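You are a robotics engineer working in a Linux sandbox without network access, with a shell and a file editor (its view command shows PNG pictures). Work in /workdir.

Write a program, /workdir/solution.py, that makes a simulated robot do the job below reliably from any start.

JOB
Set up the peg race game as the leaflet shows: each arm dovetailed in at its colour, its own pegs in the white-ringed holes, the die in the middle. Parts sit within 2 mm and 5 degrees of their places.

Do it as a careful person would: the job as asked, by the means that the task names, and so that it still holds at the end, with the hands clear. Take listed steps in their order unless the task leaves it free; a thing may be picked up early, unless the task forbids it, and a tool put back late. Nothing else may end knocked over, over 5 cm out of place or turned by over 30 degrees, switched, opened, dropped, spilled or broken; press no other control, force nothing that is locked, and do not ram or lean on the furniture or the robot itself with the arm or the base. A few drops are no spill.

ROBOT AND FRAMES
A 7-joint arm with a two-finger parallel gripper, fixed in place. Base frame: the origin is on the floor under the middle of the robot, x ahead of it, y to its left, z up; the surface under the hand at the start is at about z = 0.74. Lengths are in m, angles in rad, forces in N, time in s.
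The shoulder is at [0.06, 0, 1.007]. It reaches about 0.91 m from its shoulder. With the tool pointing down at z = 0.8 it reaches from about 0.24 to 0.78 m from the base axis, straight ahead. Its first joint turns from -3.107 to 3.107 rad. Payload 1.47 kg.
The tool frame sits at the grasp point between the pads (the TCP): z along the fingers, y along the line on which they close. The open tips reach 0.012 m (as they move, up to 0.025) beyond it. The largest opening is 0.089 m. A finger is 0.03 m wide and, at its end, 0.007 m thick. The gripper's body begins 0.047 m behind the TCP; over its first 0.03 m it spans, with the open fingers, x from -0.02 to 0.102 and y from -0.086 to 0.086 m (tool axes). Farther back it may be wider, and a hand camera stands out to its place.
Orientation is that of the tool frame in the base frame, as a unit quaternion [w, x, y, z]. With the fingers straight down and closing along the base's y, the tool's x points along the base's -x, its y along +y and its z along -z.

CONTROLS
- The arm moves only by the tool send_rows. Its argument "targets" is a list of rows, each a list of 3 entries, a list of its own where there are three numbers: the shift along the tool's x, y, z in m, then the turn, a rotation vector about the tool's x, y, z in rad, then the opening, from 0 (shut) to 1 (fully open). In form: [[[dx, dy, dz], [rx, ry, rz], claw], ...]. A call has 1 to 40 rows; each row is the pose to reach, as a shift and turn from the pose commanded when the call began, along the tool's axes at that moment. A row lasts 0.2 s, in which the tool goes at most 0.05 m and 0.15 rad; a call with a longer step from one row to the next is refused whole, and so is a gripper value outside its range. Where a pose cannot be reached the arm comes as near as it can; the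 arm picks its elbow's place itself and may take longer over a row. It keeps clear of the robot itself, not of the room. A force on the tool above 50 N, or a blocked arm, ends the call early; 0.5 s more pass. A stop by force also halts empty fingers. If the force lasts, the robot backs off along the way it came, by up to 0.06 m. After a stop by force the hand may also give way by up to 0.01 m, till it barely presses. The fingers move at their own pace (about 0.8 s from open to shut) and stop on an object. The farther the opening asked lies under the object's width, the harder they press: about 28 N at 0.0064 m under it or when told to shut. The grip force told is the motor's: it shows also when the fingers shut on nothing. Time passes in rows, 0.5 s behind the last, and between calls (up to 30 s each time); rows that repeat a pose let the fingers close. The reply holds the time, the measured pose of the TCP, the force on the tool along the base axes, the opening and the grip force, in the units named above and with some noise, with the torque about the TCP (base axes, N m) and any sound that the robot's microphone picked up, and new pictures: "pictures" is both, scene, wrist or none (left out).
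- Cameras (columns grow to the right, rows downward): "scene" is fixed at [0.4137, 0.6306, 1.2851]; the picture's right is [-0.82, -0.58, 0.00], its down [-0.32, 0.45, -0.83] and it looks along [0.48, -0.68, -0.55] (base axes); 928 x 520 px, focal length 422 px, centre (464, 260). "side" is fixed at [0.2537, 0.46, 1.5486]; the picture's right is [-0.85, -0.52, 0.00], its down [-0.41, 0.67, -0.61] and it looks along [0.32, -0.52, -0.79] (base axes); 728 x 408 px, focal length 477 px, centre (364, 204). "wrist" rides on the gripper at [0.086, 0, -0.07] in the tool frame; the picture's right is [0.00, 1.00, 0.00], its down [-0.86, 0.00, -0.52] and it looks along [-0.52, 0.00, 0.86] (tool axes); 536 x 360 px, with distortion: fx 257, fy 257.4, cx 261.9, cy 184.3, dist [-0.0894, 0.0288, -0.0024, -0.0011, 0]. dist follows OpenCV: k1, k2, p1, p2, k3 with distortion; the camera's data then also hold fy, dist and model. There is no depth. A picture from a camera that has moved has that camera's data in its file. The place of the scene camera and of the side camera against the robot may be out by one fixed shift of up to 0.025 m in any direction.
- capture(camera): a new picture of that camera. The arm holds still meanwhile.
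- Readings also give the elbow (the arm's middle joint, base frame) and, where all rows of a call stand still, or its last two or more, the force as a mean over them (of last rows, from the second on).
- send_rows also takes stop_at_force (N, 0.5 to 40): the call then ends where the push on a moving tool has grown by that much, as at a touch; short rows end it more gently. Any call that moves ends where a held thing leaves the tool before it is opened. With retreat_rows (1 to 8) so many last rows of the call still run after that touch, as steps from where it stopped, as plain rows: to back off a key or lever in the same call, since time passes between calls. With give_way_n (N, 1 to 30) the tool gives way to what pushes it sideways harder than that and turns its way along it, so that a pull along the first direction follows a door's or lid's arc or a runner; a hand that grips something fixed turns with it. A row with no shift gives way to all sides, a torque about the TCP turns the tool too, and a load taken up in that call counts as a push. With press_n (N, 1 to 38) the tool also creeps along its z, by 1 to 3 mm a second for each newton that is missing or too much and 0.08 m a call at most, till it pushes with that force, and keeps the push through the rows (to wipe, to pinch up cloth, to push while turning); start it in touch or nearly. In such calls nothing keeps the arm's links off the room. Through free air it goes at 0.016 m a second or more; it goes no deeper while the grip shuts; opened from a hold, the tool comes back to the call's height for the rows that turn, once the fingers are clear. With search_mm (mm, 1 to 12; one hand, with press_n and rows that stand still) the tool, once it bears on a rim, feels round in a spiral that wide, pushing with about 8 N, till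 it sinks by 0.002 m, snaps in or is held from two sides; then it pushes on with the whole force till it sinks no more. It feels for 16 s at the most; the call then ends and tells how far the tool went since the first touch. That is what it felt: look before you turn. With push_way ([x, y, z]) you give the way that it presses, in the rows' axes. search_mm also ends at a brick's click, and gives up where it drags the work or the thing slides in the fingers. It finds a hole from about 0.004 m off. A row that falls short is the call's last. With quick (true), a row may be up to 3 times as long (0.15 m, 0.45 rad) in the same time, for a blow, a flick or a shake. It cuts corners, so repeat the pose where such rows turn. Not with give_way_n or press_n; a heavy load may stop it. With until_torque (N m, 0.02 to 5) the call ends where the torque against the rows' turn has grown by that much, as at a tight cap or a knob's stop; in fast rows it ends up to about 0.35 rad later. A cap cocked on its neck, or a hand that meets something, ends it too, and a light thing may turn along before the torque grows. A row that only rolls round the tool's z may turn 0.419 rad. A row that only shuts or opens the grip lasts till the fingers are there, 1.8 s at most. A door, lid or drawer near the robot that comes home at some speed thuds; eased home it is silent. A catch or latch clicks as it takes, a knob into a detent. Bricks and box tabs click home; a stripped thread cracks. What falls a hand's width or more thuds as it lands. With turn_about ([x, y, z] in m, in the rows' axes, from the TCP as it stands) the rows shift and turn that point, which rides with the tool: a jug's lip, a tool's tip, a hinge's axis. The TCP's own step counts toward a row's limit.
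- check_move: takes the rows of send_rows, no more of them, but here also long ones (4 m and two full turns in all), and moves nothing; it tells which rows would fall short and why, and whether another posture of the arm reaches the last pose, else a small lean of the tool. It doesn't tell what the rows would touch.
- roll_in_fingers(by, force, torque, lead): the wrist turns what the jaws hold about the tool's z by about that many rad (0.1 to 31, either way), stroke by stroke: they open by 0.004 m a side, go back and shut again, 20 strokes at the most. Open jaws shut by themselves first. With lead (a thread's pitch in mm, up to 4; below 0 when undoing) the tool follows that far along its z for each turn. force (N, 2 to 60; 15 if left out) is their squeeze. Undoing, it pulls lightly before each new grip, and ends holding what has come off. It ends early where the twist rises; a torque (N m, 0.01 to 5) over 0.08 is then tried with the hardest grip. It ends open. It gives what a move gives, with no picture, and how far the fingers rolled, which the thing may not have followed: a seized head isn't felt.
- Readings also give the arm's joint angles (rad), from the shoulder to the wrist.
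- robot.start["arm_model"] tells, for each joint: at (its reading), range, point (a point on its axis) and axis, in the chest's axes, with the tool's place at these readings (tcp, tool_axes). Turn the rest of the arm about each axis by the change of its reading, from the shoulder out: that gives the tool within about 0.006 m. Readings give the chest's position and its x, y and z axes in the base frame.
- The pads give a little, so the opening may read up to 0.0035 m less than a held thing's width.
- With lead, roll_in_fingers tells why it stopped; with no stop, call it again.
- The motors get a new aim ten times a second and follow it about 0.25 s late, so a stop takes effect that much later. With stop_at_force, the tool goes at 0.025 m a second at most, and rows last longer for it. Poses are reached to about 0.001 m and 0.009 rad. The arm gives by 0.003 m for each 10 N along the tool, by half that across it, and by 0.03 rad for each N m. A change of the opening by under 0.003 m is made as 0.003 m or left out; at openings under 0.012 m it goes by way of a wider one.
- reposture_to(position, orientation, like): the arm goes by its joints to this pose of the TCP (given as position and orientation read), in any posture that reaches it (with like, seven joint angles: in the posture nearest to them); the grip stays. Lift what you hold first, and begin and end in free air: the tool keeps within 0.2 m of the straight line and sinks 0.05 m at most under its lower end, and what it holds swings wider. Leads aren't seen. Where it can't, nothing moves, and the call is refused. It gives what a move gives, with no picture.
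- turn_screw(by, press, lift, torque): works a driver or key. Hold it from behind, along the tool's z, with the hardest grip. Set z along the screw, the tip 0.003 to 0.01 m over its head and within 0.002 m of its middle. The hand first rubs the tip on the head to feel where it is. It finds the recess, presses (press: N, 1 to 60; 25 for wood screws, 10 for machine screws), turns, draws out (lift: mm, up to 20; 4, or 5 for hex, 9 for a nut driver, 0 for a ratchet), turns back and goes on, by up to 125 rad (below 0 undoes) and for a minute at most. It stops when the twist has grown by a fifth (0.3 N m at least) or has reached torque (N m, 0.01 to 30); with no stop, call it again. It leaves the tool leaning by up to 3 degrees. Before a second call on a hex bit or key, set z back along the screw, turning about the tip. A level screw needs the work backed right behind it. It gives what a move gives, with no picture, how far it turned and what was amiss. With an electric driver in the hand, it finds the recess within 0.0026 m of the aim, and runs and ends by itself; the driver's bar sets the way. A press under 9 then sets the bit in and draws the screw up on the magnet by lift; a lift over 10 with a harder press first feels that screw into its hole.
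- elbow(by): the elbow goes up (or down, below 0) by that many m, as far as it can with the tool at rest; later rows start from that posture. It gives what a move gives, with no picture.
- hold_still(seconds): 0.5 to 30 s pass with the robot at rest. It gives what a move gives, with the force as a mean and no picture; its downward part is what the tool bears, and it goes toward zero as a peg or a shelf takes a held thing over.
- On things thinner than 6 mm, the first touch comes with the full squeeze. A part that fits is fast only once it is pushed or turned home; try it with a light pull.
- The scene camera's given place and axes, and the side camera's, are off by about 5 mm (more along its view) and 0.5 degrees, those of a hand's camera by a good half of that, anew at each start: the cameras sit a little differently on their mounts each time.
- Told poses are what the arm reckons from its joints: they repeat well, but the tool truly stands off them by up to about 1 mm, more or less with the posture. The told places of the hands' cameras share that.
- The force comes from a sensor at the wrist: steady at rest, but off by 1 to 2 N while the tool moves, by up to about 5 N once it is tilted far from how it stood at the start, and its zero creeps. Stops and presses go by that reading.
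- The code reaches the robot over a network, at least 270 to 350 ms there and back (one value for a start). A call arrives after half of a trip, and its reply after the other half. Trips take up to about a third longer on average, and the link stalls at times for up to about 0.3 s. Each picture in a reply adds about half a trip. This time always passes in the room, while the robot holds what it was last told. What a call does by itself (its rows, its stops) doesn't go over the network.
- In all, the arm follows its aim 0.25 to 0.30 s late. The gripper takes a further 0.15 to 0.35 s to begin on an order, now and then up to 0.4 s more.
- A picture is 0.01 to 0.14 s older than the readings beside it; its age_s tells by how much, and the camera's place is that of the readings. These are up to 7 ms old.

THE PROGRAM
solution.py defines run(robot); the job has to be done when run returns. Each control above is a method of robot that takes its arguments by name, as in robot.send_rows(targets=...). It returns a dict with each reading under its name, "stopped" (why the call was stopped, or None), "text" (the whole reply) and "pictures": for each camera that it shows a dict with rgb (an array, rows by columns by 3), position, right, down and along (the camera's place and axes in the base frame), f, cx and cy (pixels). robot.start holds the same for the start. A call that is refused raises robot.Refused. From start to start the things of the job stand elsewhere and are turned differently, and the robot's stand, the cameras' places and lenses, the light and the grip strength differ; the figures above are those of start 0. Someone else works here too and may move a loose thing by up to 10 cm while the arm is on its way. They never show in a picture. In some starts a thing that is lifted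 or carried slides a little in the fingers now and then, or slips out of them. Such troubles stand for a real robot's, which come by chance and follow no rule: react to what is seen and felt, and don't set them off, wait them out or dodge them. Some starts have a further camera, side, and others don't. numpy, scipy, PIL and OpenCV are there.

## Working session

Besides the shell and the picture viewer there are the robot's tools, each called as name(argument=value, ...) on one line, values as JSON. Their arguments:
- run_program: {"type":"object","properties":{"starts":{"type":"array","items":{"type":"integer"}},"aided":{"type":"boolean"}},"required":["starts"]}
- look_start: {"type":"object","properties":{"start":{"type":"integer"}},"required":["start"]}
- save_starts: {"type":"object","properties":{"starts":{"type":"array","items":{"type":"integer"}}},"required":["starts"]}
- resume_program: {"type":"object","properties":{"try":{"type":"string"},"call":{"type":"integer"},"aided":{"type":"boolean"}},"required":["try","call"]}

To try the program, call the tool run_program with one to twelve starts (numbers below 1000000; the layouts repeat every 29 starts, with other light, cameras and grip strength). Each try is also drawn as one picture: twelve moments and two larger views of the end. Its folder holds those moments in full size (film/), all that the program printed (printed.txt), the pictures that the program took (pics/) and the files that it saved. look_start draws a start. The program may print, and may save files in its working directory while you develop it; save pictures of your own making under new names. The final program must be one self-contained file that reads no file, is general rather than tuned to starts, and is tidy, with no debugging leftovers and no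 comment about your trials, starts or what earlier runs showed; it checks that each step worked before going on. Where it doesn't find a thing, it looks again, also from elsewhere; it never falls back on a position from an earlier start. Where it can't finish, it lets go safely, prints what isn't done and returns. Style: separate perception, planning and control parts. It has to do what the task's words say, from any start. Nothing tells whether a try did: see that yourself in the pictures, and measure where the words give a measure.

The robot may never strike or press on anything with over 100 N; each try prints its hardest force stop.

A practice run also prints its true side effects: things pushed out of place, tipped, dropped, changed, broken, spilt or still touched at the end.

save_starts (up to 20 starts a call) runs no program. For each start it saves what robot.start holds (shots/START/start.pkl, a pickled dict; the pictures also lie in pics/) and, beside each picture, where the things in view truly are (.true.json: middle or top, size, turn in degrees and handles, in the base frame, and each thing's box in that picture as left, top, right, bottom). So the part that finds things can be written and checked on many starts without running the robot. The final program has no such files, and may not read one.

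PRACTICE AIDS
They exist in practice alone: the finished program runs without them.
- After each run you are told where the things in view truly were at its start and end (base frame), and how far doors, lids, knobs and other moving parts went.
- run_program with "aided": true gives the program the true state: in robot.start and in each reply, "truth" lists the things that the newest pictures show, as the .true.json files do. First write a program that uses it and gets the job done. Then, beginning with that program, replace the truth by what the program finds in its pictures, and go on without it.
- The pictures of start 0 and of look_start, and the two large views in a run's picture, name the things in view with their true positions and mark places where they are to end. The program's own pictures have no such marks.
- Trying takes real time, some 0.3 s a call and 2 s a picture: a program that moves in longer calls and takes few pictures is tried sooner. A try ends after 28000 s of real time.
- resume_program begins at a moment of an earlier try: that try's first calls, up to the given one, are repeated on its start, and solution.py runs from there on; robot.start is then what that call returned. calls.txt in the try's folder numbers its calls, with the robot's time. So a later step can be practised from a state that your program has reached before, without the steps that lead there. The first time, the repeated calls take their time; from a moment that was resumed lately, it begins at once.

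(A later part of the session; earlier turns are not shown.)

run_program(starts=[0,34,37,41], aided=true)

```text
start 0: the program ran to its end; ended at 1020 s after 546 calls; force stops 0; side effects: none; picture: runs/014_start0/film.png
truly, at the start (base frame, m): game hub middle [0.527, -0.041, 0.749], turned -29.0 degrees; game arm middle [0.415, 0.087, 0.749], turned -76.0 degrees; game arm middle [0.525, -0.364, 0.749], turned 123.0 degrees; game arm middle [0.528, -0.178, 0.749], turned -43.0 degrees; game arm middle [0.433, 0.221, 0.749], turned -112.0 degrees; game peg middle [0.543, 0.271, 0.759], turned 71.0 degrees; game peg middle [0.626, 0.319, 0.759], turned 120.0 degrees; game peg middle [0.65, 0.116, 0.764], turned -112.0 degrees; game peg middle [0.774, 0.203, 0.759], turned -136.0 degrees; game peg middle [0.657, -0.212, 0.759], turned -166.0 degrees; game peg middle [0.631, -0.107, 0.759], turned 139.0 degrees; game peg middle [0.632, -0.344, 0.764], turned -94.0 degrees; game peg middle [0.629, -0.38, 0.764], turned -94.0 degrees; game die middle [0.642, -0.455, 0.749], turned 57.0 degrees; peg block middle [0.633, -0.326, 0.749], turned -94.0 degrees
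truly, at the end (base frame, m): game hub middle [0.359, -0.267, 0.749], turned -10.0 degrees; game arm middle [0.344, -0.347, 0.749], turned 169.0 degrees; game arm middle [0.439, -0.281, 0.749], turned -100.0 degrees; game arm middle [0.373, -0.186, 0.749], turned -10.0 degrees; game arm middle [0.278, -0.253, 0.749], turned 81.0 degrees; game peg middle [0.363, -0.144, 0.764], turned 17.0 degrees; game peg middle [0.32, -0.383, 0.764], turned 64.0 degrees; game peg middle [0.475, -0.305, 0.764], turned -167.0 degrees; game peg middle [0.237, -0.263, 0.764], turned 98.0 degrees; game peg middle [0.353, -0.389, 0.764], turned 161.0 degrees; game peg middle [0.242, -0.231, 0.764], turned -72.0 degrees; game peg middle [0.396, -0.15, 0.764], turned -11.0 degrees; game peg middle [0.481, -0.272, 0.764], turned -172.0 degrees; game die middle [0.359, -0.267, 0.759], turned -10.0 degrees; peg block middle [0.633, -0.326, 0.749], turned -94.0 degrees
Looking again: the red arm slipped out of the fingers.
Looking again: the blue peg slipped out of the fingers.
Looking again: the blue peg slipped out of the fingers.
The game is set up.

start 34: the program ran to its end; ended at 1282 s after 694 calls; force stops 0; side effects: none; picture: runs/014_start34/film.png
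truly, at the start (base frame, m): game hub middle [0.44, -0.359, 0.749], turned -65.0 degrees; game arm middle [0.565, -0.07, 0.749], turned -124.0 degrees; game arm middle [0.229, -0.46, 0.749], turned -133.0 degrees; game arm middle [0.268, -0.369, 0.749], turned -162.0 degrees; game arm middle [0.68, -0.011, 0.749], turned 27.0 degrees; game peg middle [0.874, -0.176, 0.759], turned 71.0 degrees; game peg middle [0.613, -0.229, 0.759], turned 96.0 degrees; game peg middle [0.741, -0.3, 0.748], turned 52.0 degrees; game peg middle [0.633, -0.363, 0.759], turned 94.0 degrees; game peg middle [0.498, -0.449, 0.759], turned -94.0 degrees; game peg middle [0.431, -0.528, 0.764], turned -136.0 degrees; game peg middle [0.423, -0.637, 0.759], turned 80.0 degrees; game peg middle [0.355, -0.66, 0.759], turned 71.0 degrees; game die middle [0.306, -0.59, 0.749], turned -140.0 degrees; peg block middle [0.418, -0.54, 0.749], turned -136.0 degrees
truly, at the end (base frame, m): game hub middle [0.397, -0.208, 0.749], turned -81.0 degrees; game arm middle [0.317, -0.222, 0.749], turned 99.0 degrees; game arm middle [0.411, -0.289, 0.749], turned -170.0 degrees; game arm middle [0.477, -0.195, 0.749], turned -80.0 degrees; game arm middle [0.383, -0.128, 0.749], turned 10.0 degrees; game peg middle [0.519, -0.204, 0.764], turned -9.0 degrees; game peg middle [0.28, -0.245, 0.764], turned 60.0 degrees; game peg middle [0.435, -0.325, 0.764], turned -163.0 degrees; game peg middle [0.359, -0.092, 0.764], turned 172.0 degrees; game peg middle [0.274, -0.213, 0.764], turned -128.0 degrees; game peg middle [0.392, -0.086, 0.764], turned -103.0 degrees; game peg middle [0.514, -0.171, 0.764], turned 155.0 degrees; game peg middle [0.402, -0.33, 0.764], turned 36.0 degrees; game die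 middle [0.396, -0.209, 0.759], turned -81.0 degrees; peg block middle [0.719, -0.232, 0.749], turned -133.0 degrees
Looking again: the green arm is not where it was.
Looking again: something lies where nothing was.
Looking again: something lies where nothing was.
Looking again: something lies where nothing was.
Looking again: something lies where nothing was.
Not done: green arm not in its place; blue arm not in its place; yellow arm not in its place

start 37: the program ran to its end; ended at 1043 s after 546 calls; force stops 0; side effects: none; picture: runs/014_start37/film.png
truly, at the start (base frame, m): game hub middle [0.582, 0.091, 0.749], turned 179.0 degrees; game arm middle [0.436, 0.197, 0.749], turned -98.0 degrees; game arm middle [0.421, -0.259, 0.749], turned -4.0 degrees; game arm middle [0.542, -0.068, 0.749], turned -5.0 degrees; game arm middle [0.422, 0.302, 0.749], turned -141.0 degrees; game peg middle [0.673, 0.359, 0.747], turned -17.0 degrees; game peg middle [0.562, 0.268, 0.759], turned 122.0 degrees; game peg middle [0.781, 0.285, 0.759], turned 170.0 degrees; game peg middle [0.72, 0.247, 0.759], turned 152.0 degrees; game peg middle [0.549, -0.281, 0.759], turned 116.0 degrees; game peg middle [0.637, -0.166, 0.759], turned -95.0 degrees; game peg middle [0.598, -0.374, 0.759], turned 25.0 degrees; game peg middle [0.561, -0.328, 0.759], turned 75.0 degrees; game die middle [0.553, -0.485, 0.749], turned -35.0 degrees; peg block middle [0.667, 0.236, 0.749], turned -93.0 degrees; game leaflet middle [0.832, -0.027, 0.873], turned -94.0 degrees
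truly, at the end (base frame, m): game hub middle [0.372, -0.041, 0.749], turned 40.0 degrees; game arm middle [0.425, -0.104, 0.749], turned -141.0 degrees; game arm middle [0.435, 0.011, 0.749], turned -50.0 degrees; game arm middle [0.32, 0.022, 0.749], turned 40.0 degrees; game arm middle [0.31, -0.094, 0.749], turned 130.0 degrees; game peg middle [0.281, 0.042, 0.764], turned -83.0 degrees; game peg middle [0.437, -0.146, 0.764], turned 117.0 degrees; game peg middle [0.476, 0.024, 0.764], turned 121.0 degrees; game peg middle [0.268, -0.107, 0.764], turned 12.0 degrees; game peg middle [0.462, -0.125, 0.764], turned 133.0 degrees; game peg middle [0.29, -0.132, 0.764], turned -100.0 degrees; game peg middle [0.307, 0.063, 0.764], turned 88.0 degrees; game peg middle [0.455, 0.049, 0.764], turned 118.0 degrees; game die middle [0.373, -0.041, 0.759], turned -50.0 degrees; peg block middle [0.645, -0.28, 0.749], turned -90.0 degrees
Looking again: the red arm slipped out of the fingers.
Looking again: the red arm slipped out of the fingers.
Looking again: the yellow peg slipped out of the fingers.
Looking again: the yellow peg slipped out of the fingers.
The game is set up.

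start 41: the program ran to its end; ended at 4252 s after 2415 calls; force stops 0; side effects: none; picture: runs/014_start41/film.png
truly, at the start (base frame, m): game hub middle [0.629, -0.087, 0.749], turned 144.0 degrees; game arm middle [0.44, 0.097, 0.749], turned -28.0 degrees; game arm middle [0.506, -0.386, 0.749], turned -109.0 degrees; game arm middle [0.53, -0.207, 0.749], turned -76.0 degrees; game arm middle [0.548, 0.227, 0.749], turned 2.0 degrees; game peg middle [0.747, 0.25, 0.759], turned 127.0 degrees; game peg middle [0.6, 0.314, 0.759], turned 158.0 degrees; game peg middle [0.711, 0.06, 0.759], turned 156.0 degrees; game peg middle [0.731, -0.013, 0.759], turned 176.0 degrees; game peg middle [0.722, -0.244, 0.747], turned -103.0 degrees; game peg middle [0.664, -0.192, 0.759], turned 96.0 degrees; game peg middle [0.729, -0.386, 0.759], turned -173.0 degrees; game peg middle [0.716, -0.295, 0.759], turned -20.0 degrees; game die middle [0.645, -0.522, 0.749], turned 40.0 degrees; peg block middle [0.67, -0.301, 0.749], turned -89.0 degrees; peg block middle [0.645, 0.21, 0.749], turned -90.0 degrees
truly, at the end (base frame, m): game hub middle [0.444, -0.139, 0.749], turned 138.0 degrees; game arm middle [0.499, -0.078, 0.749], turned -42.0 degrees; game arm middle [0.384, -0.085, 0.749], turned 48.0 degrees; game arm middle [0.344, -0.372, 0.749], turned 45.0 degrees; game arm middle [0.505, -0.193, 0.749], turned -132.0 degrees; game peg middle [0.304, -0.355, 0.764], turned -100.0 degrees; game peg middle [0.513, -0.038, 0.764], turned 115.0 degrees; game peg middle [0.343, -0.07, 0.764], turned 154.0 degrees; game peg middle [0.524, -0.232, 0.764], turned 2.0 degrees; game peg middle [0.537, -0.06, 0.764], turned 46.0 degrees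; game peg middle [0.546, -0.207, 0.764], turned 77.0 degrees; game peg middle [0.327, -0.332, 0.764], turned 71.0 degrees; game peg middle [0.366, -0.046, 0.764], turned 33.0 degrees; game die middle [0.443, -0.139, 0.759], turned -42.0 degrees
Looking again: the hub is not where it was.
Looking again: the blue peg is not in its place.
Looking again: the green arm is not where it was.
Looking again: the red arm is not where it was.
Looking again: something lies where nothing was.
Not done: green arm not in its place; blue arm not in its place; die not in its place
```

```bash
cd /workdir && cut -c1-220 runs/014_start0/log.txt
```

```text
8 elbow [ 0.02 -0.55  0.21  2.49  0.13  1.02 -0.07] [ 0.  -0.2 -0.1] 20.9
11 elbow [ 0.67 -0.47  0.48  2.4   0.24  1.   -0.06] [ 0.2 -0.1 -0.2] 27.5
13 elbow [ 1.11 -0.37  0.48  2.32  0.19  0.98 -0.  ] [ 0.1  0.  -0.2] 31.4
27 mount [-0.91 -0.46  2.88 -6.37 -1.13  0.81] 18
27 scene hub 0.527,-0.041; green arm 0.533,-0.173; blue arm 0.440,0.217; red arm 0.423,0.089; yellow arm 0.518,-0.368; block 0.657,0.133; block 0.632,-0.324; block 0.589,-0.331; green peg 0.632,-0.345; green peg 0.543,0.
28 move hub take -0.4 0.0 put 0.4 0.0 0.0465 0 40
30 locate hub [-0.14 -0.09  0.  ] 1.0
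32 hover [0.06 0.08 0.  ] 1.0
34 grip hub 0.034 [-0.17 -0.09 -0.09]
40 down hub [ 0.53 -0.06  0.21] [-0.5, -0.2, 0.0] True
44 locate hub [ 0.25 -0.17  0.  ] 1.0
45 move red arm take 0.0 0.0 put -1.0 0.0 0.065 0 18
48 locate red arm [-0.23 -0.08  0.  ] 1.0
50 hover [0.07 0.58 0.  ] 1.0
52 grip red arm 0.052 [-0.13  0.12  0.21]
55 STOP stopped in row 8: the held thing left the tool; the commanded pose is now the measured one
55 SETBACK the red arm slipped out of the fingers
63 elbow [-0.96 -0.4  -0.47  2.35 -0.2   0.98  0.02] [ 0.4 -1.   0. ] 145.5
68 elbow [ 0.43 -0.51  0.41  2.44  0.22  1.01 -0.07] [ 0.1 -0.2 -0.2] 156.3
70 elbow [ 0.82 -0.43  0.47  2.37  0.21  0.99 -0.02] [-0.1  0.  -0.2] 160.2
72 elbow [ 1.34 -0.32  0.39  2.3   0.12  0.97  0.05] [ 0.3  0.  -0.2] 164.3
79 scene hub 0.356,-0.266; green arm 0.533,-0.173; blue arm 0.440,0.217; red arm 0.429,0.014; yellow arm 0.518,-0.369; block 0.658,0.133; block 0.634,-0.324; green peg 0.543,0.270; green peg 0.632,-0.344; blue peg 0.773,
80 move red arm take -0.3 -0.25 put -0.9 -0.25 0.065 3 20
83 locate red arm [-0.15  0.06  0.  ] 1.0
85 hover [0.24 0.07 0.  ] 0.9896
87 grip red arm 0.052 [-0.21 -0.32 -0.02]
90 held red arm [-0.32 -0.16  0.73] 0.4055 175 0.9943
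90 locate hub [-0.44 -0.23  0.  ] 1.0
94 entry [ 0.04 -0.12 19.94]
95 lead-in [ 0.24 -0.32 13.04] False
96 seat [ 0.35 -0.41 -0.47] [-0.7, 0.9, 4.6] False
100 examine red arm True [ 0.4 -0.5  0. ] 1.0
103 move blue arm take -0.9 0.0 put -2.6 0.0 0.065 2 40
106 locate blue arm [-0.14 -0.02  0.  ] 1.0
108 hover [ 0.08 -0.12  0.  ] 1.0
110 grip blue arm 0.052 [-0.08  0.16  0.01]
114 held blue arm [-0.55 -0.06  0.11] 0.2666 169 0.9713
114 locate hub [ 0.29 -0.08  0.  ] 1.0
118 entry [-0.25 -0.29 20.69]
119 lead-in [-0.06 -0.18 12.89] False
120 seat [ 0.85 -0.55 -0.15] [0.1, -0.4, 0.3] True
124 examine blue arm True [-0.    0.15  0.  ] 1.0
125 move green arm take -2.0 0.0 put -1.3 0.0 0.065 0 40
127 locate green arm [-0.29 -0.15  0.  ] 1.0
129 hover [-0.01 -0.16  0.  ] 1.0
131 grip green arm 0.052 [ 0.07 -0.2  -0.09]
134 held green arm [0.18 0.23 0.25] 0.253 172 1.0
134 locate hub [0.28 0.1  0.  ] 1.0
138 entry [-0.03 -0.26 19.75]
139 lead-in [-0.13  0.44 13.35] False
140 seat [ 0.67 -0.56 -0.25] [-0.1, -0.1, 0.3] True
144 examine green arm True [0.46 0.48 0.  ] 1.0
145 move yellow arm take -2.0 0.0 put 0.4 0.0 0.065 0 40
147 locate yellow arm [-0.59 -0.05  0.  ] 1.0
149 hover [-0.2  -0.13  0.  ] 1.0
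151 grip yellow arm 0.052 [ 0.11 -0.08  0.31]
154 held yellow arm [0.17 0.34 0.66] 0.1091 178 1.0
154 locate hub [ 0.42 -0.13  0.  ] 1.0
158 entry [ 0.14 -0.38 20.12]
159 lead-in [ 0.44  0.02 12.22] False
160 seat [ 0.75 -0.49 -0.58] [-0.9, 0.2, 4.0] False
164 examine yellow arm True [ 0.92 -0.48  0.  ] 1.0
165 move green peg take 0.0 0.0 put -0.1 0.0 0.0276 0 40
168 locate green peg [0.92 0.39 0.  ] 0.8877
170 hover [-0.65  0.58  0.  ] 0.7863
172 grip green peg 0.0145 [-0.17 -0.14 -0.16]
176 locate green arm [-0.13 -0.07  0.  ] 1.0
180 entry [-0.27  0.04 14.7 ]
181 lead-in [0.23 0.04 7.8 ] False
182 seat [ 0.5   0.32 -0.3 ] [-0.2, 0.1, 0.3] True
186 examine green peg True [ 0. -0. -0.] 1.0
187 move blue peg take 0.0 0.0 put -0.7 0.0 0.0276 0 40
189 locate blue peg [ 0.7  -0.09  0.  ] 0.8668
191 hover [-0.39 -0.3   0.  ] 0.8
193 grip blue peg 0.0145 [ 0.26 -0.12  0.14]
196 STOP stopped in row 10: the held thing left the tool; the commanded pose is now the measured one
196 SETBACK the blue peg slipped out of the fingers
207 elbow [ 0.41 -0.52  0.5   2.42  0.28  1.02 -0.11] [ 0.5 -0.5  0.2] 407.4
209 elbow [ 0.79 -0.44  0.56  2.35  0.26  1.   -0.07] [ 0.1  0.  -0.3] 411.3
217 scene hub 0.358,-0.267; green arm* 0.373,-0.178; blue arm* 0.269,-0.251; red arm* 0.342,-0.355; yellow arm* 0.446,-0.282; block 0.658,0.133; block 0.637,-0.325; green peg* 0.362,-0.144; green peg 0.632,-0.344; blue p
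218 move yellow peg take 0.0 0.0 put -0.2 0.0 0.0276 0 40
221 locate yellow peg [-0.24  0.08  0.  ] 0.8099
223 hover [1.55 0.12 0.  ] 0.8064
225 grip yellow peg 0.0148 [-0.25 -0.16 -0.06]
228 locate yellow arm [-0.43  0.06  0.  ] 1.0
232 entry [ 0.02 -0.31 15.2 ]
233 lead-in [-0.68  0.49  8.  ] False
234 seat [ 0.32 -0.21 -0.2 ] [-0.3, 0.0, -0.2] True
238 examine yellow peg True [0. 0. 0.] 1.0
239 move red peg take 0.0 0.0 put -0.0 0.0 0.0276 0 40
241 locate red peg [ 0.18 -0.34  0.  ] 0.7986
243 hover [0.25 0.44 0.  ] 0.7925
245 grip red peg 0.0145 [-0.26  0.56  0.04]
248 locate red arm [ 0.2  -0.02  0.  ] 1.0
253 entry [-0.05 -0.39 15.  ]
254 lead-in [-0.15 -0.49  7.8 ] False
255 seat [ 0.15 -1.19  0.5 ] [-0.3, -0.1, 0.0] True
259 examine red peg True [0. 0. 0.] 1.0
260 move red peg take 0.0 0.0 put 0.4 0.0 0.0276 0 40
263 locate red peg [ 0.64 -0.57  0.  ] 0.7963
265 hover [0.21 0.24 0.  ] 0.7749
267 grip red peg 0.0148 [-0.57 -0.42 -0.16]
271 locate red arm [-0.09 -0.48  0.  ] 0.984
276 entry [ 0.19 -0.14 15.2 ]
277 lead-in [-0.41 -0.64  7.8 ] False
278 seat [ 0.09 -0.24 -0.1 ] [-0.3, 0.1, -0.2] True
282 examine red peg True [ 0.  0. -0.] 1.0
283 move green peg take -0.9 0.15 put 0.4 0.15 0.0276 0 40
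285 locate green peg [-0.35 -0.03  0.  ] 0.9569
287 hover [-0.04 -0.21  0.  ] 0.8116
289 grip green peg 0.0145 [-0.05 -0.63  0.27]
292 locate green arm [-0.29  0.17  0.  ] 0.9891
294 elbow [-0.35 -0.44 -0.38  2.9  -0.12  0.54 -0.6 ] [ 0.   0.2 -0.1] 567.3
298 entry [ 0.38  0.27 15.4 ]
299 lead-in [0.38 0.27 8.2 ] False
300 seat [0.98 0.07 2.2 ] [-0.3, -0.1, 0.0] True
304 examine green peg True [-0. -0. -0.] 1.0
307 press green peg 0.1964 [-0.6, 0.2, 0.2] True
309 move yellow peg take 0.0 0.15 put -1.4 0.15 0.0276 0 40
311 locate yellow peg [ 0.27 -0.49  0.  ] 0.6294
313 hover [ 0.16 -0.18  0.  ] 0.7673
315 grip yellow peg 0.0145 [ 0.07 -0.12 -0.43]
318 locate yellow arm [-0.34 -0.43  0.  ] 1.0
322 entry [-0.02 -0.05 14.5 ]
323 lead-in [-0.09 -0.3   8.  ] False
324 seat [-0.09 -0.5   0.2 ] [-0.3, 0.1, -0.4] True
328 examine yellow peg True [-0.  0. -0.] 1.0
329 move blue peg take -0.3 0.3 put -1.4 0.3 0.0276 3 40
331 locate blue peg [0.86 0.07 0.  ] 0.9447
333 hover [ 0.21 -0.08  0.  ] 0.7137
335 grip blue peg 0.0139 [ 0.04 -0.31 -0.39]
338 locate blue arm [0.7  0.16 0.  ] 1.0
342 entry [ 0.11 -0.1  15.18]
343 lead-in [ 0.31 -0.1   7.58] False
344 seat [0.61 0.   0.48] [-0.1, -0.2, -0.2] True
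348 examine blue peg True [ 0. -0. -0.] 1.0
348 no move blue peg 0
350 move blue peg take 0.4 -0.0 put -1.3 -0.0 0.0276 1 40
352 locate blue peg [-0.1  -0.03  0.  ] 0.911
354 hover [ 0.32 -0.06  0.  ] 0.7205
356 grip blue peg 0.0148 [-0.05  0.36 -0.02]
359 elbow [ 1.77 -0.28 -2.23  2.42 -0.41  0.58 -0.11] [ 0.  -0.1  0.1] 672.8
363 down blue peg [-0.34 -0.28 -0.  ] [-0.3, 0.0, -0.4] True
367 locate blue peg [ 0.34 -0.61  0.  ] 0.8918
367 tangled [ 2.15 -0.2  -2.16  2.36 -0.26  0.69  1.65]
370 move blue peg take -1.4 1.12 put -0.0 -0.5 0.0276 0 24
372 locate blue peg [-0.11  0.91  0.  ] 0.9256
374 elbow [-0.24  0.28  0.64  2.23 -0.86  1.09  2.44] [ 0.  -0.2 -0.1] 700.6
375 hover [-0.27 -0.42  0.  ] 0.9538
377 grip blue peg 0.0145 [-0.09  0.36 -0.31]
383 down blue peg [0.61 0.04 0.15] [-0.2, -0.2, 0.1] True
387 locate blue peg [-0.09  0.3   0.  ] 0.842
388 move blue peg take 0.3 0.0 put -0.7 0.0 0.0276 0 40
390 locate blue peg [-0.03  0.06  0.  ] 0.8535
392 hover [-0.58  0.09  0.  ] 0.7892
394 grip blue peg 0.0145 [ 0.42  0.24 -0.26]
397 STOP stopped in row 18: the held thing left the tool; the commanded pose is now the measured one
397 SETBACK the blue peg slipped out of the fingers
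407 elbow [-0.01 -0.55  0.21  2.49  0.13  1.01 -0.07] [ 0.  -0.1 -0.2] 763.1
410 elbow [ 0.65 -0.47  0.47  2.4   0.23  1.   -0.05] [ 0.1 -0.2 -0.2] 769.6
412 elbow [ 1.04 -0.38  0.52  2.32  0.2   0.98 -0.01] [ 0.2 -0.1 -0.3] 773.5
419 scene hub 0.358,-0.267; green arm* 0.374,-0.179; blue arm* 0.271,-0.251; red arm* 0.342,-0.355; yellow arm* 0.446,-0.283; block 0.657,0.133; block 0.636,-0.326; green peg* 0.397,-0.150; green peg* 0.364,-0.144; blue 
419 no move blue peg 0
420 move blue peg take 1.9 0.55 put -1.3 0.55 0.0396 3 8
423 locate blue peg None None
428 elbow [-0.63 -0.66  0.28  2.96 -0.11  0.8   1.56] [-0.5  0.6  0.1] 815.2
429 inspect (True, array([ 0.25, -0.21,  0.75]), 0.8389740061206478)
429 no move blue peg 0
430 move blue peg take 1.8 0.3 put -1.3 0.3 0.0336 0 2
432 locate blue peg [-0.3  -0.15  0.  ] 0.9331
434 elbow [-0.37 -0.14 -0.81  2.59  0.17  0.85 -2.4 ] [0.4 0.4 0. ] 827.8
435 hover [ 0.36 -0.24  0.  ] 0.7942
437 grip blue peg 0.0151 [ 0.08  0.23 -0.02]
444 down blue peg [-0.04 -0.38 -0.42] [-0.3, -0.3, -0.2] True
448 elbow [-0.58  0.29  0.56  2.25 -0.6   0.84  2.34] [1.  1.  0.7] 854.5
449 locate blue peg [-0.49  1.57  0.  ] 0.9098
450 move blue peg take -1.7 1.22 put 0.1 -0.4 0.0276 3 32
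452 locate blue peg [-0.29 -0.01 -0.  ] 0.914
454 hover [0.33 0.02 0.  ] 0.9053
456 grip blue peg 0.0148 [0.04 0.01 0.19]
462 down blue peg [ 0.29  0.4  -0.12] [0.1, -0.2, -0.2] True
466 locate blue peg [-0.21 -0.97  0.  ] 0.8258
467 move blue peg take -0.3 0.0 put -1.0 0.0 0.0276 3 40
469 locate blue peg [0.14 0.11 0.  ] 0.8568
471 hover [-0.77 -0.19  0.  ] 0.8115
473 grip blue peg 0.0145 [-0.23  0.16 -0.16]
476 locate blue arm [-0.94 -1.65  0.  ] 0.9946
481 entry [ 0.36 -0.01 15.3 ]
482 lead-in [ 0.06 -0.11  7.4 ] False
483 seat [ 0.06 -0.01 -0.2 ] [0.0, -0.1, -1.0] True
487 examine blue peg True [ 0. -0.  0.] 1.0
488 move die take 0.2 0.3 put -1.1 0.3 0.032 0 8
490 locate die [-0.45  0.3   0.  ] 0.896
492 hover [ 0.29 -0.24  0.  ] 0.7193
494 grip die 0.0189 [-0.41  0.55 -0.23]
497 locate hub [ 0.55 -1.1   0.  ] 1.0
501 entry [-0.21 -0.08 11.1 ]
502 lead-in [-0.21 -0.08  3.  ] False
503 seat [-0.11 -0.28  0.9 ] [-0.1, 0.1, -0.1] True
507 examine die True [0. 0. 0.] 0.8775
513 elbow [-0.5  -0.66 -0.29  2.85 -0.23  0.68  0.05] [-0.3 -0.4 -0.3] 961.4
514 locate hub [0.31 0.21 0.  ] 0.9922
514 examine green arm False [ 0.16  0.47 -2.58] 0.9977
514 examine blue arm True [-0.22 -0.26 -0.  ] 0.9939
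514 examine red arm True [-0.04  0.32 -0.  ] 1.0
514 examine yellow arm True [-0.23 -0.12 -0.  ] 0.9883
514 examine green peg True [ 0.37  0.69 -0.8 ] 1.0
514 examine green peg True [ 0.37  0.72 -1.04] 1.0
514 examine blue peg True [-0.17 -1.34 -0.  ] 1.0
514 examine red peg True [-0.94  0.7  -0.  ] 1.0
514 examine red peg True [-1.02  0.29 -0.  ] 1.0
514 examine yellow peg True [-0.4  -0.55 -0.  ] 1.0
514 examine yellow peg True [-0.21 -0.58 -0.  ] 1.0
514 examine blue peg True [-0.62 -1.27 -0.  ] 1.0
514 examine die True [ 0.  0. -0.] 0.8645
514 no move hub 0
515 move green arm take -1.3 -0.0 put -1.3 0.02 0.065 0 40
517 elbow [-0.79 -0.2  -0.24  2.44  0.25  0.92 -1.75] [-0.1  0.1 -0.2] 968.5
518 locate green arm [-0.14 -0.17  1.42] 0.9881
520 hover [-0.2   0.04  0.  ] 1.0
522 grip green arm 0.052 [ 0.24 -0.4   0.2 ]
525 held green arm [ 0.12  0.27 -0.11] 0.5017 144 1.0
525 locate hub [-0.54  0.67  0.  ] 0.9474
531 entry [ 0.24 -0.31 20.54]
532 lead-in [-0.09  0.38 12.84] False
533 seat [ 0.77 -0.05  0.11] [0.3, 0.2, -0.5] True
537 examine green arm True [ 0.77 -0.14 -0.  ] 0.9881
541 elbow [-0.93 -0.32  0.49  2.54 -0.13  0.84  1.47] [ 0.   0.  -0.3] 1007.9
544 locate hub [0.92 0.04 0.  ] 1.0
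544 examine green arm True [-0.89  0.01  0.  ] 0.9977
544 examine blue arm True [-0.1   0.07  0.  ] 0.9921
544 examine red arm True [ 0.17 -0.03  0.  ] 1.0
544 examine yellow arm True [-0.03  0.07  0.  ] 0.997
544 examine green peg True [-1.52 -0.85  0.8 ] 1.0
544 examine green peg True [-1.6  -1.33  1.04] 1.0
544 examine blue peg True [-0.07 -0.42 -0.  ] 1.0
544 examine red peg True [ 0.83 -0.32 -0.  ] 1.0
544 examine red peg True [ 0.89 -0.02 -0.  ] 1.0
544 examine yellow peg True [ 0.17  0.54 -0.  ] 1.0
544 examine yellow peg True [-0.04  0.58 -0.  ] 1.0
544 examine blue peg True [-0.28 -0.38 -0.  ] 1.0
544 examine die True [ 0.  0. -0.] 0.863
```

```bash
cd /workdir && grep -v " elbow " runs/014_start34/log.txt | cut -c1-200
```

```text
25 mount [-1.43 -0.74 -1.65 -0.55  7.67  4.82] 16
25 scene hub 0.440,-0.359; green arm 0.271,-0.377; blue arm 0.677,-0.004; red arm 0.572,-0.076; yellow arm 0.236,-0.466; block 0.721,-0.234; block 0.420,-0.540; green peg 0.423,-0.637; green peg 0.873
28 move hub take -0.4 0.0 put -0.8 0.0 0.0465 2 40
30 locate hub [0.09 0.35 0.  ] 1.0
32 hover [ 0.02 -0.2   0.  ] 1.0
34 grip hub 0.0341 [-0.24  0.36 -0.09]
40 down hub [ 0.5  -0.44 -0.25] [0.0, -0.2, -0.3] True
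44 locate hub [0.67 0.08 0.  ] 1.0
45 move green arm take -0.3 0.0 put 0.6 0.0 0.065 0 36
47 locate green arm [0.19 0.22 0.  ] 0.9896
49 hover None None
50 move green arm take -0.3 -0.25 put 0.5 -0.25 0.065 3 36
52 locate green arm None None
52 SETBACK the green arm is not where it was
69 scene hub 0.394,-0.206; green arm 0.308,-0.325; blue arm 0.677,-0.004; red arm 0.572,-0.076; yellow arm 0.236,-0.466; block 0.721,-0.234; block 0.421,-0.543; green peg 0.874,-0.176; green peg 0.423
70 move green arm take -0.3 -0.25 put 0.5 -0.25 0.065 6 26
72 locate green arm [0.14 0.31 0.  ] 0.9479
74 hover [-0.14 -0.56  0.  ] 0.9427
76 grip green arm 0.0519 [-0.05  0.36  0.58]
79 held green arm [-0.21 -0.04  0.64] 0.1637 160 0.9756
79 locate hub [-0.13  0.48  0.  ] 1.0
83 entry [-0.11 -0.21 19.76]
84 lead-in [-0.05 -0.1  15.7 ] True
85 seat [ 0.98  0.01 -0.49] [-1.0, 0.1, 6.4] False
89 examine green arm True [ 0.99 -0.66  0.  ] 1.0
90 move yellow arm take 0.4 0.0 put -0.8 0.0 0.065 0 40
92 locate yellow arm [-0.07  0.06  0.  ] 0.974
94 hover [ 0.31 -0.18  0.  ] 0.9583
96 grip yellow arm 0.0519 [ 0.03 -0.    0.01]
99 held yellow arm [-0.52 -0.19  0.69] 0.0321 170 0.9551
99 locate hub [ 0.68 -0.63  0.  ] 1.0
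103 entry [-0.11 -0.01 19.98]
104 lead-in [-0.01 -0.21 12.58] False
105 seat [ 0.33 -0.15 -0.8 ] [-1.1, 1.1, 4.5] False
109 examine yellow arm True [ 0.36 -0.53 -0.  ] 1.0
110 move red arm take -0.5 0.0 put -2.4 0.0 0.065 0 40
112 locate red arm [0.28 0.68 0.  ] 0.9896
114 hover [0.2  0.11 0.  ] 0.9948
116 grip red arm 0.0519 [-0.07  0.49  0.21]
119 held red arm [-0.63 -0.25 -0.07] 0.3901 161 0.9253
119 locate hub [ 0.39 -0.26  0.  ] 1.0
124 entry [ 0.44  0.17 19.68]
125 lead-in [-0.11 -0.03 13.2 ] False
126 seat [ 0.14 -0.23 -0.22] [0.2, -0.2, -0.1] True
130 examine red arm True [ 0.24 -0.05 -0.  ] 1.0
131 move blue arm take -1.1 0.0 put -1.1 0.0 0.065 0 40
133 locate blue arm [-0.03  0.85  0.  ] 1.0
135 hover [ 0.32 -0.52  0.  ] 1.0
137 grip blue arm 0.0519 [-0.03  0.07 -0.19]
140 held blue arm [-0.22 -0.18  0.66] 0.2375 176 1.0
140 locate hub [ 0.53 -0.27  0.  ] 1.0
144 entry [ 0.28 -0.39 20.28]
145 lead-in [ 0.38 -0.39 16.98] True
145 seat [ 0.38 -0.39 16.98] [0.2, 0.0, -0.7] True
148 held blue arm [ 0.    0.02 -0.03] 0.0433 172 1.0
148 locate hub [ 0.1  -0.21  0.  ] 1.0
152 entry [-0.16  0.01 19.51]
153 lead-in [ 0.54 -0.09 15.81] True
154 seat [ 1.38  0.15 -0.25] [-1.5, 0.6, 5.6] False
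158 examine blue arm True [ 1.38  0.08 -0.  ] 1.0
159 move red peg take 0.0 0.0 put -0.3 0.0 0.0276 0 40
161 locate red peg [ 0.69 -0.11  0.  ] 0.82
163 hover [0.12 0.55 0.  ] 0.8255
165 grip red peg 0.0143 [-0.08 -0.17  0.34]
168 locate red arm [-0.04 -0.07  0.  ] 1.0
173 entry [ 0.19  0.45 14.7 ]
174 lead-in [0.09 0.45 8.2 ] False
175 seat [ 0.69 -0.35 -0.  ] [0.0, 0.3, 0.8] True
179 examine red peg True [-0. -0. -0.] 1.0
180 move red peg take 0.0 0.0 put -0.7 0.0 0.0276 0 40
182 locate red peg [0.5  0.24 0.  ] 0.8501
184 hover [-0.1 -0.1  0. ] 0.8187
186 grip red peg 0.0143 [0.02 0.38 0.14]
189 locate red arm [0.55 0.04 0.  ] 1.0
193 entry [ 0.23  0.28 15.2 ]
194 lead-in [-0.47 -0.22  7.4 ] False
195 seat [-0.17 -0.22  0.1 ] [0.0, 0.0, -0.2] True
199 examine red peg True [-0.  0. -0.] 1.0
200 move blue peg take 0.0 0.0 put -0.1 0.0 0.0276 0 40
202 locate blue peg [ 1.2  -1.49  0.  ] 0.8436
204 hover [-0.04  0.18  0.  ] 0.8345
206 grip blue peg 0.0143 [-0.08 -0.03  0.64]
209 locate blue arm [-0.32  0.03  0.  ] 1.0
213 entry [ 0.13 -0.31 15.  ]
214 lead-in [ 0.23 -0.21  8.5 ] False
215 seat [ 0.33 -0.21 -0.6 ] [0.3, -0.3, 0.5] True
219 examine blue peg True [-0.  0. -0.] 1.0
220 move blue peg take -0.3 0.15 put 0.8 0.15 0.0276 0 40
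222 locate blue peg [ 0.88 -0.46  0.  ] 0.9058
224 hover [-0.14  0.06  0.  ] 0.8544
226 grip blue peg 0.0143 [ 0.07  0.13 -0.13]
229 locate blue arm [ 0.28 -0.07  0.  ] 0.9946
229 SETBACK something lies where nothing was
232 down blue peg [ 0.11 -0.02 -0.3 ] [0.0, -0.4, 0.0] True
250 scene hub 0.397,-0.207; green arm* 0.485,-0.192; blue arm* 0.383,-0.120; red arm* 0.309,-0.222; yellow arm* 0.411,-0.296; block 0.720,-0.234; block 0.420,-0.543; blue peg* 0.394,-0.085; red peg* 0
251 move blue peg take 0.0 0.0 put 0.8 0.0 0.0276 3 40
253 locate blue peg [-0.01 -0.72  0.  ] 0.8516
255 hover [0.13 0.42 0.  ] 0.8143
257 grip blue peg 0.0143 [-0.34  0.13 -0.16]
260 locate blue arm [-0.15  0.23  0.  ] 0.9895
264 entry [ 0.06  0.04 14.9 ]
265 lead-in [0.56 0.24 8.  ] False
266 seat [ 0.26 -0.36 -0.  ] [0.1, -0.3, 0.5] True
270 examine blue peg True [-0. -0. -0.] 1.0
271 move yellow peg take 0.0 0.3 put -1.0 0.3 0.0276 0 40
273 locate yellow peg [ 0.67 -0.52  0.  ] 0.8413
275 hover [-0.01  0.    0.  ] 0.8563
277 grip yellow peg 0.0141 [0.01 0.06 0.61]
280 locate yellow arm [ 0.11 -0.67  0.  ] 1.0
285 entry [-0.4  -0.18 15.1 ]
286 lead-in [-0.33  0.28  7.79] False
287 seat [ 0.57 -0.93  0.01] [0.1, -0.1, 0.6] True
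291 examine yellow peg True [ 0.  0. -0.] 1.0
291 tangled [ 0.81  0.25 -1.34  2.48 -0.09  0.49  1.27]
294 move green peg take 0.0 0.3 put 0.7 0.3 0.0276 0 40
296 locate green peg [ 0.79 -0.86  0.  ] 0.9009
298 hover [ 0.36 -0.04  0.  ] 0.8784
300 grip green peg 0.0141 [-0.22  0.1  -0.19]
303 locate green arm [ 0.29 -0.16  0.  ] 1.0
308 entry [ 0.18 -0.08 15.09]
309 lead-in [ 0.18 -0.28  7.79] False
310 seat [ 0.58 -0.68 -0.01] [0.3, -0.3, 0.3] True
314 examine green peg True [ 0. -0. -0.] 1.0
315 move green peg take 0.3 0.55 put -0.9 0.55 0.0276 0 40
317 locate green peg [ 0.72 -1.01  0.  ] 0.9065
319 hover [0.14 0.09 0.  ] 0.9022
321 grip green peg 0.0141 [-0.64 -0.33 -0.06]
324 locate green arm [ 0.75 -0.17  0.  ] 1.0
330 entry [ 0.31  0.05 14.78]
331 lead-in [-0.19 -0.15  8.08] False
332 seat [-0.05 -0.89  0.27] [0.0, -0.2, 0.5] True
336 examine green peg True [ 0.  0. -0.] 1.0
336 tangled [ 2.05 -0.22 -2.13  2.4  -1.15  0.77  2.12]
338 no move yellow peg 0
339 move yellow peg take -0.4 0.55 put 0.9 0.55 0.0276 0 20
341 locate yellow peg [-0.24  0.02  0.  ] 0.8172
343 hover [-1.68  1.76 -0.  ] 0.7851
345 grip yellow peg 0.0147 [ 0.25 -0.16  0.12]
353 down yellow peg [-0.15 -0.24 -0.4 ] [-0.2, -0.6, 0.4] True
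357 locate yellow peg [-2.27  1.02  0.  ] 0.855
358 move yellow peg take -2.2 1.12 put -0.2 -0.5 0.0276 0 32
361 locate yellow peg [ 0.82 -0.28  0.  ] 0.8225
363 hover [-0.78  0.06  0.  ] 0.8757
365 grip yellow peg 0.0147 [-0.36  0.24  0.19]
368 SETBACK something lies where nothing was
371 down yellow peg [ 0.83 -0.29 -0.3 ] [0.2, -0.1, 0.4] True
392 scene hub 0.397,-0.208; green arm* 0.486,-0.194; blue arm* 0.383,-0.120; red arm* 0.309,-0.222; yellow arm* 0.412,-0.296; block 0.721,-0.233; block 0.421,-0.542; green peg* 0.520,-0.205; green peg
393 move yellow peg take -1.9 1.22 put -0.0 -0.4 0.0276 3 32
395 locate yellow peg [ 0.61 -0.54  0.  ] 0.7808
398 hover [-0.61 -0.05  0.  ] 0.7752
400 grip yellow peg 0.0147 [-0.19 -0.14 -0.21]
403 SETBACK something lies where nothing was
406 down yellow peg [-0.15 -0.13 -0.3 ] [0.0, 0.1, 1.3] True
427 scene hub 0.397,-0.208; green arm* 0.486,-0.194; blue arm* 0.383,-0.120; red arm* 0.309,-0.223; yellow arm* 0.411,-0.297; block 0.720,-0.234; block 0.421,-0.542; green peg* 0.520,-0.205; green peg
428 move yellow peg take 1.3 -0.42 put 1.7 1.2 0.0276 6 32
430 locate yellow peg [ 0.02 -0.29  0.  ] 0.8431
432 hover [1.32 0.02 0.  ] 0.6568
434 grip yellow peg 0.0141 [ 0.67 -0.05  0.03]
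440 down yellow peg [-0.1  -0.14  0.15] [0.0, -0.3, 1.1] True
444 locate yellow peg [-0.32 -0.2   0.  ] 0.8377
445 move yellow peg take 0.0 0.0 put 0.7 0.0 0.0276 0 40
447 locate yellow peg [0.55 0.11 0.  ] 0.8708
449 hover [ 0.09 -0.25  0.  ] 0.84
451 grip yellow peg 0.0143 [ 0.07 -0.21  0.24]
454 locate yellow arm [ 0.15 -0.17  0.  ] 0.9946
458 entry [-0.03  0.06 15.  ]
459 lead-in [0.27 0.06 7.5 ] False
460 seat [0.07 0.06 0.2 ] [-0.1, 0.0, 0.5] True
464 examine yellow peg True [ 0.  0. -0.] 1.0
465 move die take 0.2 0.0 put 0.6 0.0 0.032 0 40
467 locate die [0.23 0.59 0.  ] 0.8117
469 hover [ 0.14 -0.74  0.  ] 0.7244
471 grip die 0.0191 [ 0.07 -0.29  0.4 ]
474 locate hub [-0.15  0.13  0.  ] 1.0
478 entry [ 0.36 -0.06 10.6 ]
479 lead-in [-0.34  0.44  3.7 ] False
480 seat [0.26 0.44 2.2 ] [0.3, 0.1, 0.8] True
484 examine die True [0. 0. 0.] 0.7645
487 press die 0.9964 [-0.1, -0.1, 0.9] True
494 locate hub [0.31 0.24 0.  ] 1.0
494 examine green arm False [ 0.4  -0.09 -3.05] 0.956
494 examine blue arm False [-0.28  1.14 -4.8 ] 0.9694
494 examine red arm False [-1.03 -0.34 -3.78] 0.9959
494 examine yellow arm False [ 0.1  -1.49 -4.2 ] 0.9928
494 examine green peg True [ 0.74  0.29 -0.96] 1.0
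494 examine green peg True [ 0.61  0.27 -0.88] 1.0
494 examine blue peg True [-0.59  1.49 -2.58] 1.0
494 examine blue peg True [-0.58  1.42 -2.29] 1.0
494 examine red peg True [-1.29 -0.01 -1.99] 1.0
494 examine red peg True [-1.46 -0.04 -1.88] 1.0
494 examine yellow peg True [-0.65 -1.83 -1.67] 1.0
494 examine yellow peg True [-0.59 -2.14 -1.81] 1.0
494 examine die True [0. 0. 0.] 0.8184
494 no move hub 0
495 move red arm take 0.8 -0.0 put 0.8 0.02 0.065 0 40
497 locate red arm [ 0.32 -0.03  2.38] 1.0
499 hover [-0.04  0.42  0.  ] 1.0
501 grip red arm 0.0519 [-0.14 -0.23 -0.06]
504 held red arm [0.21 0.08 0.13] 0.4582 144 1.0
504 locate hub [-0.54 -0.22  0.  ] 1.0
508 entry [ 0.    0.06 20.22]
509 lead-in [ 0.2   0.16 12.62] False
510 seat [ 0.75 -0.53  0.  ] [0.4, 0.1, 0.1] True
514 examine red arm True [-0.64  0.19  0.  ] 1.0
514 no move hub 0
515 move blue arm take -1.1 -0.0 put -1.1 0.03 0.065 0 40
518 locate blue arm [ 0.1  -0.67  3.2 ] 0.9831
520 hover [ 0.57 -0.49  0.  ] 1.0
522 grip blue arm 0.0519 [-0.12 -0.41 -0.04]
525 held blue arm [ 0.28 -0.2   0.06] 0.2532 146 1.0
525 locate hub [0.52 0.1  0.  ] 1.0
529 entry [ 0.18  0.24 20.43]
530 lead-in [ 0.36  0.   16.08] True
531 seat [ 0.91 -0.52 -0.32] [-1.4, 0.9, 7.4] False
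535 examine blue arm True [ 0.65 -0.42  0.  ] 0.9886
535 no move hub 0
536 move yellow arm take -0.8 0.0 put -0.8 -0.03 0.065 0 40
538 locate yellow arm [0.35 1.32 2.62] 0.9681
540 hover [-0.26  0.02 -0.31] 0.9382
542 grip yellow arm 0.0519 [0.47 0.34 0.14]
545 held yellow arm [ 0.38 -0.07 -0.82] 0.3816 116 1.0
545 locate hub [ 0.19 -0.12  0.  ] 0.9245
549 entry [ 0.07  0.04 20.12]
550 lead-in [ 0.34  0.21 12.86] False
551 seat [ 0.68 -0.42  0.3 ] [0.7, 0.1, 4.7] False
555 examine yellow arm True [ 0.96 -0.49  0.  ] 0.978
555 no move hub 0
556 move green arm take 0.6 0.0 put 0.5 -0.03 0.065 0 40
558 locate green arm [-0.55 -0.01  1.16] 0.9674
560 hover [-0.29  0.01  0.  ] 0.9671
562 grip green arm 0.0519 [0.19 0.54 0.39]
565 held green arm [ 1.08  0.13 -0.7 ] 0.4771 102 1.0
565 locate hub [-0.47  0.18  0.  ] 0.9519
569 entry [ 0.18 -0.37 19.95]
570 lead-in [ 0.08  0.23 12.85] False
571 seat [ 1.13 -0.77 -0.13] [1.0, 0.1, 3.4] False
575 examine green arm True [ 0.45 -1.29  0.  ] 0.962
582 locate hub [ 0.7  -0.83  0.  ] 1.0
582 examine green arm False [ 0.    0.92 -3.08] 0.986
582 examine blue arm False [-0.98  1.56 -3.39] 0.9759
582 examine red arm False [-0.65 -0.49 -3.74] 0.998
582 examine yellow arm False [-0.69 -0.43 -3.05] 0.995
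582 examine green peg True [-0.39  0.07 -0.04] 1.0
582 examine green peg True [-0.56  0.05 -0.08] 1.0
582 examine blue peg True [0.19 0.03 0.43] 1.0
582 examine blue peg True [0.18 0.07 0.11] 1.0
582 examine red peg True [-0.04 -0.24  0.  ] 1.0
582 examine red peg True [ 0.   -0.23  0.11] 1.0
582 examine yellow peg True [1.69 0.97 0.54] 1.0
582 examine yellow peg True [1.61 1.49 0.91] 1.0
582 examine die True [0. 0. 0.] 0.815
582 no move hub 0
583 move red arm take 0.8 -0.0 put 0.8 0.02 0.065 0 40
585 locate red arm [0.44 0.05 2.23] 1.0
587 hover [-0.06  0.08  0.  ] 1.0
589 grip red arm 0.0519 [-0.36 -0.27 -0.35]
592 held red arm [ 0.46  0.31 -0.44] 0.3385 138 1.0
592 locate hub [-0.25 -0.28  0.  ] 1.0
596 entry [-0.46 -0.1  19.74]
597 lead-in [ 0.14 -0.2  13.04] False
598 seat [ 0.24 -0.6  -0.16] [0.5, -0.1, 0.6] True
602 examine red arm True [-0.07 -0.55 -0.  ] 0.9881
602 no move hub 0
603 move blue arm take -1.1 -0.0 put -1.1 0.02 0.065 0 40
605 locate blue arm [-0.57 -0.52  0.  ] 0.8807
607 hover [-0.04  1.59  0.  ] 0.9688
609 grip blue arm 0.0519 [0.35 0.06 0.56]
612 held blue arm [ 0.65 -0.16 -3.11] 0.881 136 1.0
612 locate hub [-0.61  0.16  0.  ] 0.9483
617 entry [ 0.1   0.03 19.52]
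618 lead-in [-0.7   0.23 12.22] False
619 seat [-0.94  0.46 -0.55] [0.7, -0.2, 1.0] True
623 examine blue arm True [-0.84  0.32 -0.  ] 0.9881
623 no move hub 0
624 move yellow arm take -0.8 0.0 put -0.8 -0.03 0.065 0 40
626 locate yellow arm [-0.35  0.36  1.66] 0.9574
628 hover [-0.01 -0.01  0.  ] 0.9494
630 grip yellow arm 0.0519 [0.46 0.02 0.02]
633 held yellow arm [-0.04 -0.06 -0.15] 0.4056 120 1.0
633 locate hub [-0.18  0.41  0.  ] 0.9252
637 entry [-0.15 -0.36 19.62]
638 lead-in [ 0.35  0.34 12.42] False
639 seat [ 0.86 -0.64 -0.3 ] [-0.6, 1.2, 5.9] False
643 examine yellow arm True [ 0.7  -0.34 -0.  ] 0.9574
643 no move hub 0
644 move green arm take 0.6 0.0 put 0.6 -0.03 0.065 0 40
646 locate green arm [-0.88  1.22  1.03] 0.9674
648 hover [-0.18  0.08  0.  ] 0.9662
650 grip green arm 0.0519 [-0.03 -0.16  0.33]
653 held green arm [ 0.51  0.15 -0.97] 0.8282 112 1.0
653 locate hub [0.25 0.11 0.  ] 0.9245
657 entry [-0.02  0.09 19.59]
658 lead-in [-0.07  0.18 13.17] False
659 seat [ 1.03 -0.32  0.07] [0.3, 0.3, 5.4] False
663 examine green arm True [ 0.42 -0.15 -0.  ] 0.9674
669 locate hub [ 0.41 -0.25  0.  ] 1.0
669 examine green arm False [ 0.3   0.08 -3.82] 0.9973
669 examine blue arm False [ 0.02  0.79 -4.45] 0.9918
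669 examine red arm False [-1.24  0.17 -3.3 ] 1.0
669 examine yellow arm False [-0.86 -0.58 -2.58] 0.9926
669 examine green peg True [0.44 0.07 0.61] 1.0
669 examine green peg True [0.54 0.08 0.51] 1.0
669 examine blue peg True [-1.44  0.1  -0.45] 1.0
669 examine blue peg True [-1.38 -0.26 -0.24] 1.0
669 examine red peg True [ 0.01 -0.58  0.11] 1.0
669 examine red peg True [ 0.24 -0.54  0.02] 1.0
669 examine yellow peg True [-0.19  0.03  0.16] 1.0
669 examine yellow peg True [-0.21  0.18 -0.1 ] 1.0
669 examine die True [0. 0. 0.] 0.7749
669 no move hub 0
670 move red arm take 0.8 -0.0 put 0.8 0.02 0.065 0 40
672 locate red arm [0.22 0.09 0.  ] 0.9625
674 hover [-1.64 -0.09  0.  ] 0.9938
676 grip red arm 0.0519 [-0.2   0.08  0.45]
679 held red arm [ 0.35  0.11 -3.26] 1.1224 126 1.0
679 locate hub [-0.66 -0.01  0.  ] 1.0
683 entry [ 0.14 -0.25 20.34]
684 lead-in [ 0.04 -0.25 13.14] False
685 seat [ 0.64 -0.05  0.04] [-0.1, 0.2, 1.2] True
689 examine red arm True [ 0.4  -0.52 -0.  ] 0.994
689 no move hub 0
690 move blue arm take -1.1 -0.0 put -1.1 0.03 0.065 0 40
692 locate blue arm [ 0.17 -0.66  2.73] 0.9886
692 SETBACK something lies where nothing was
```

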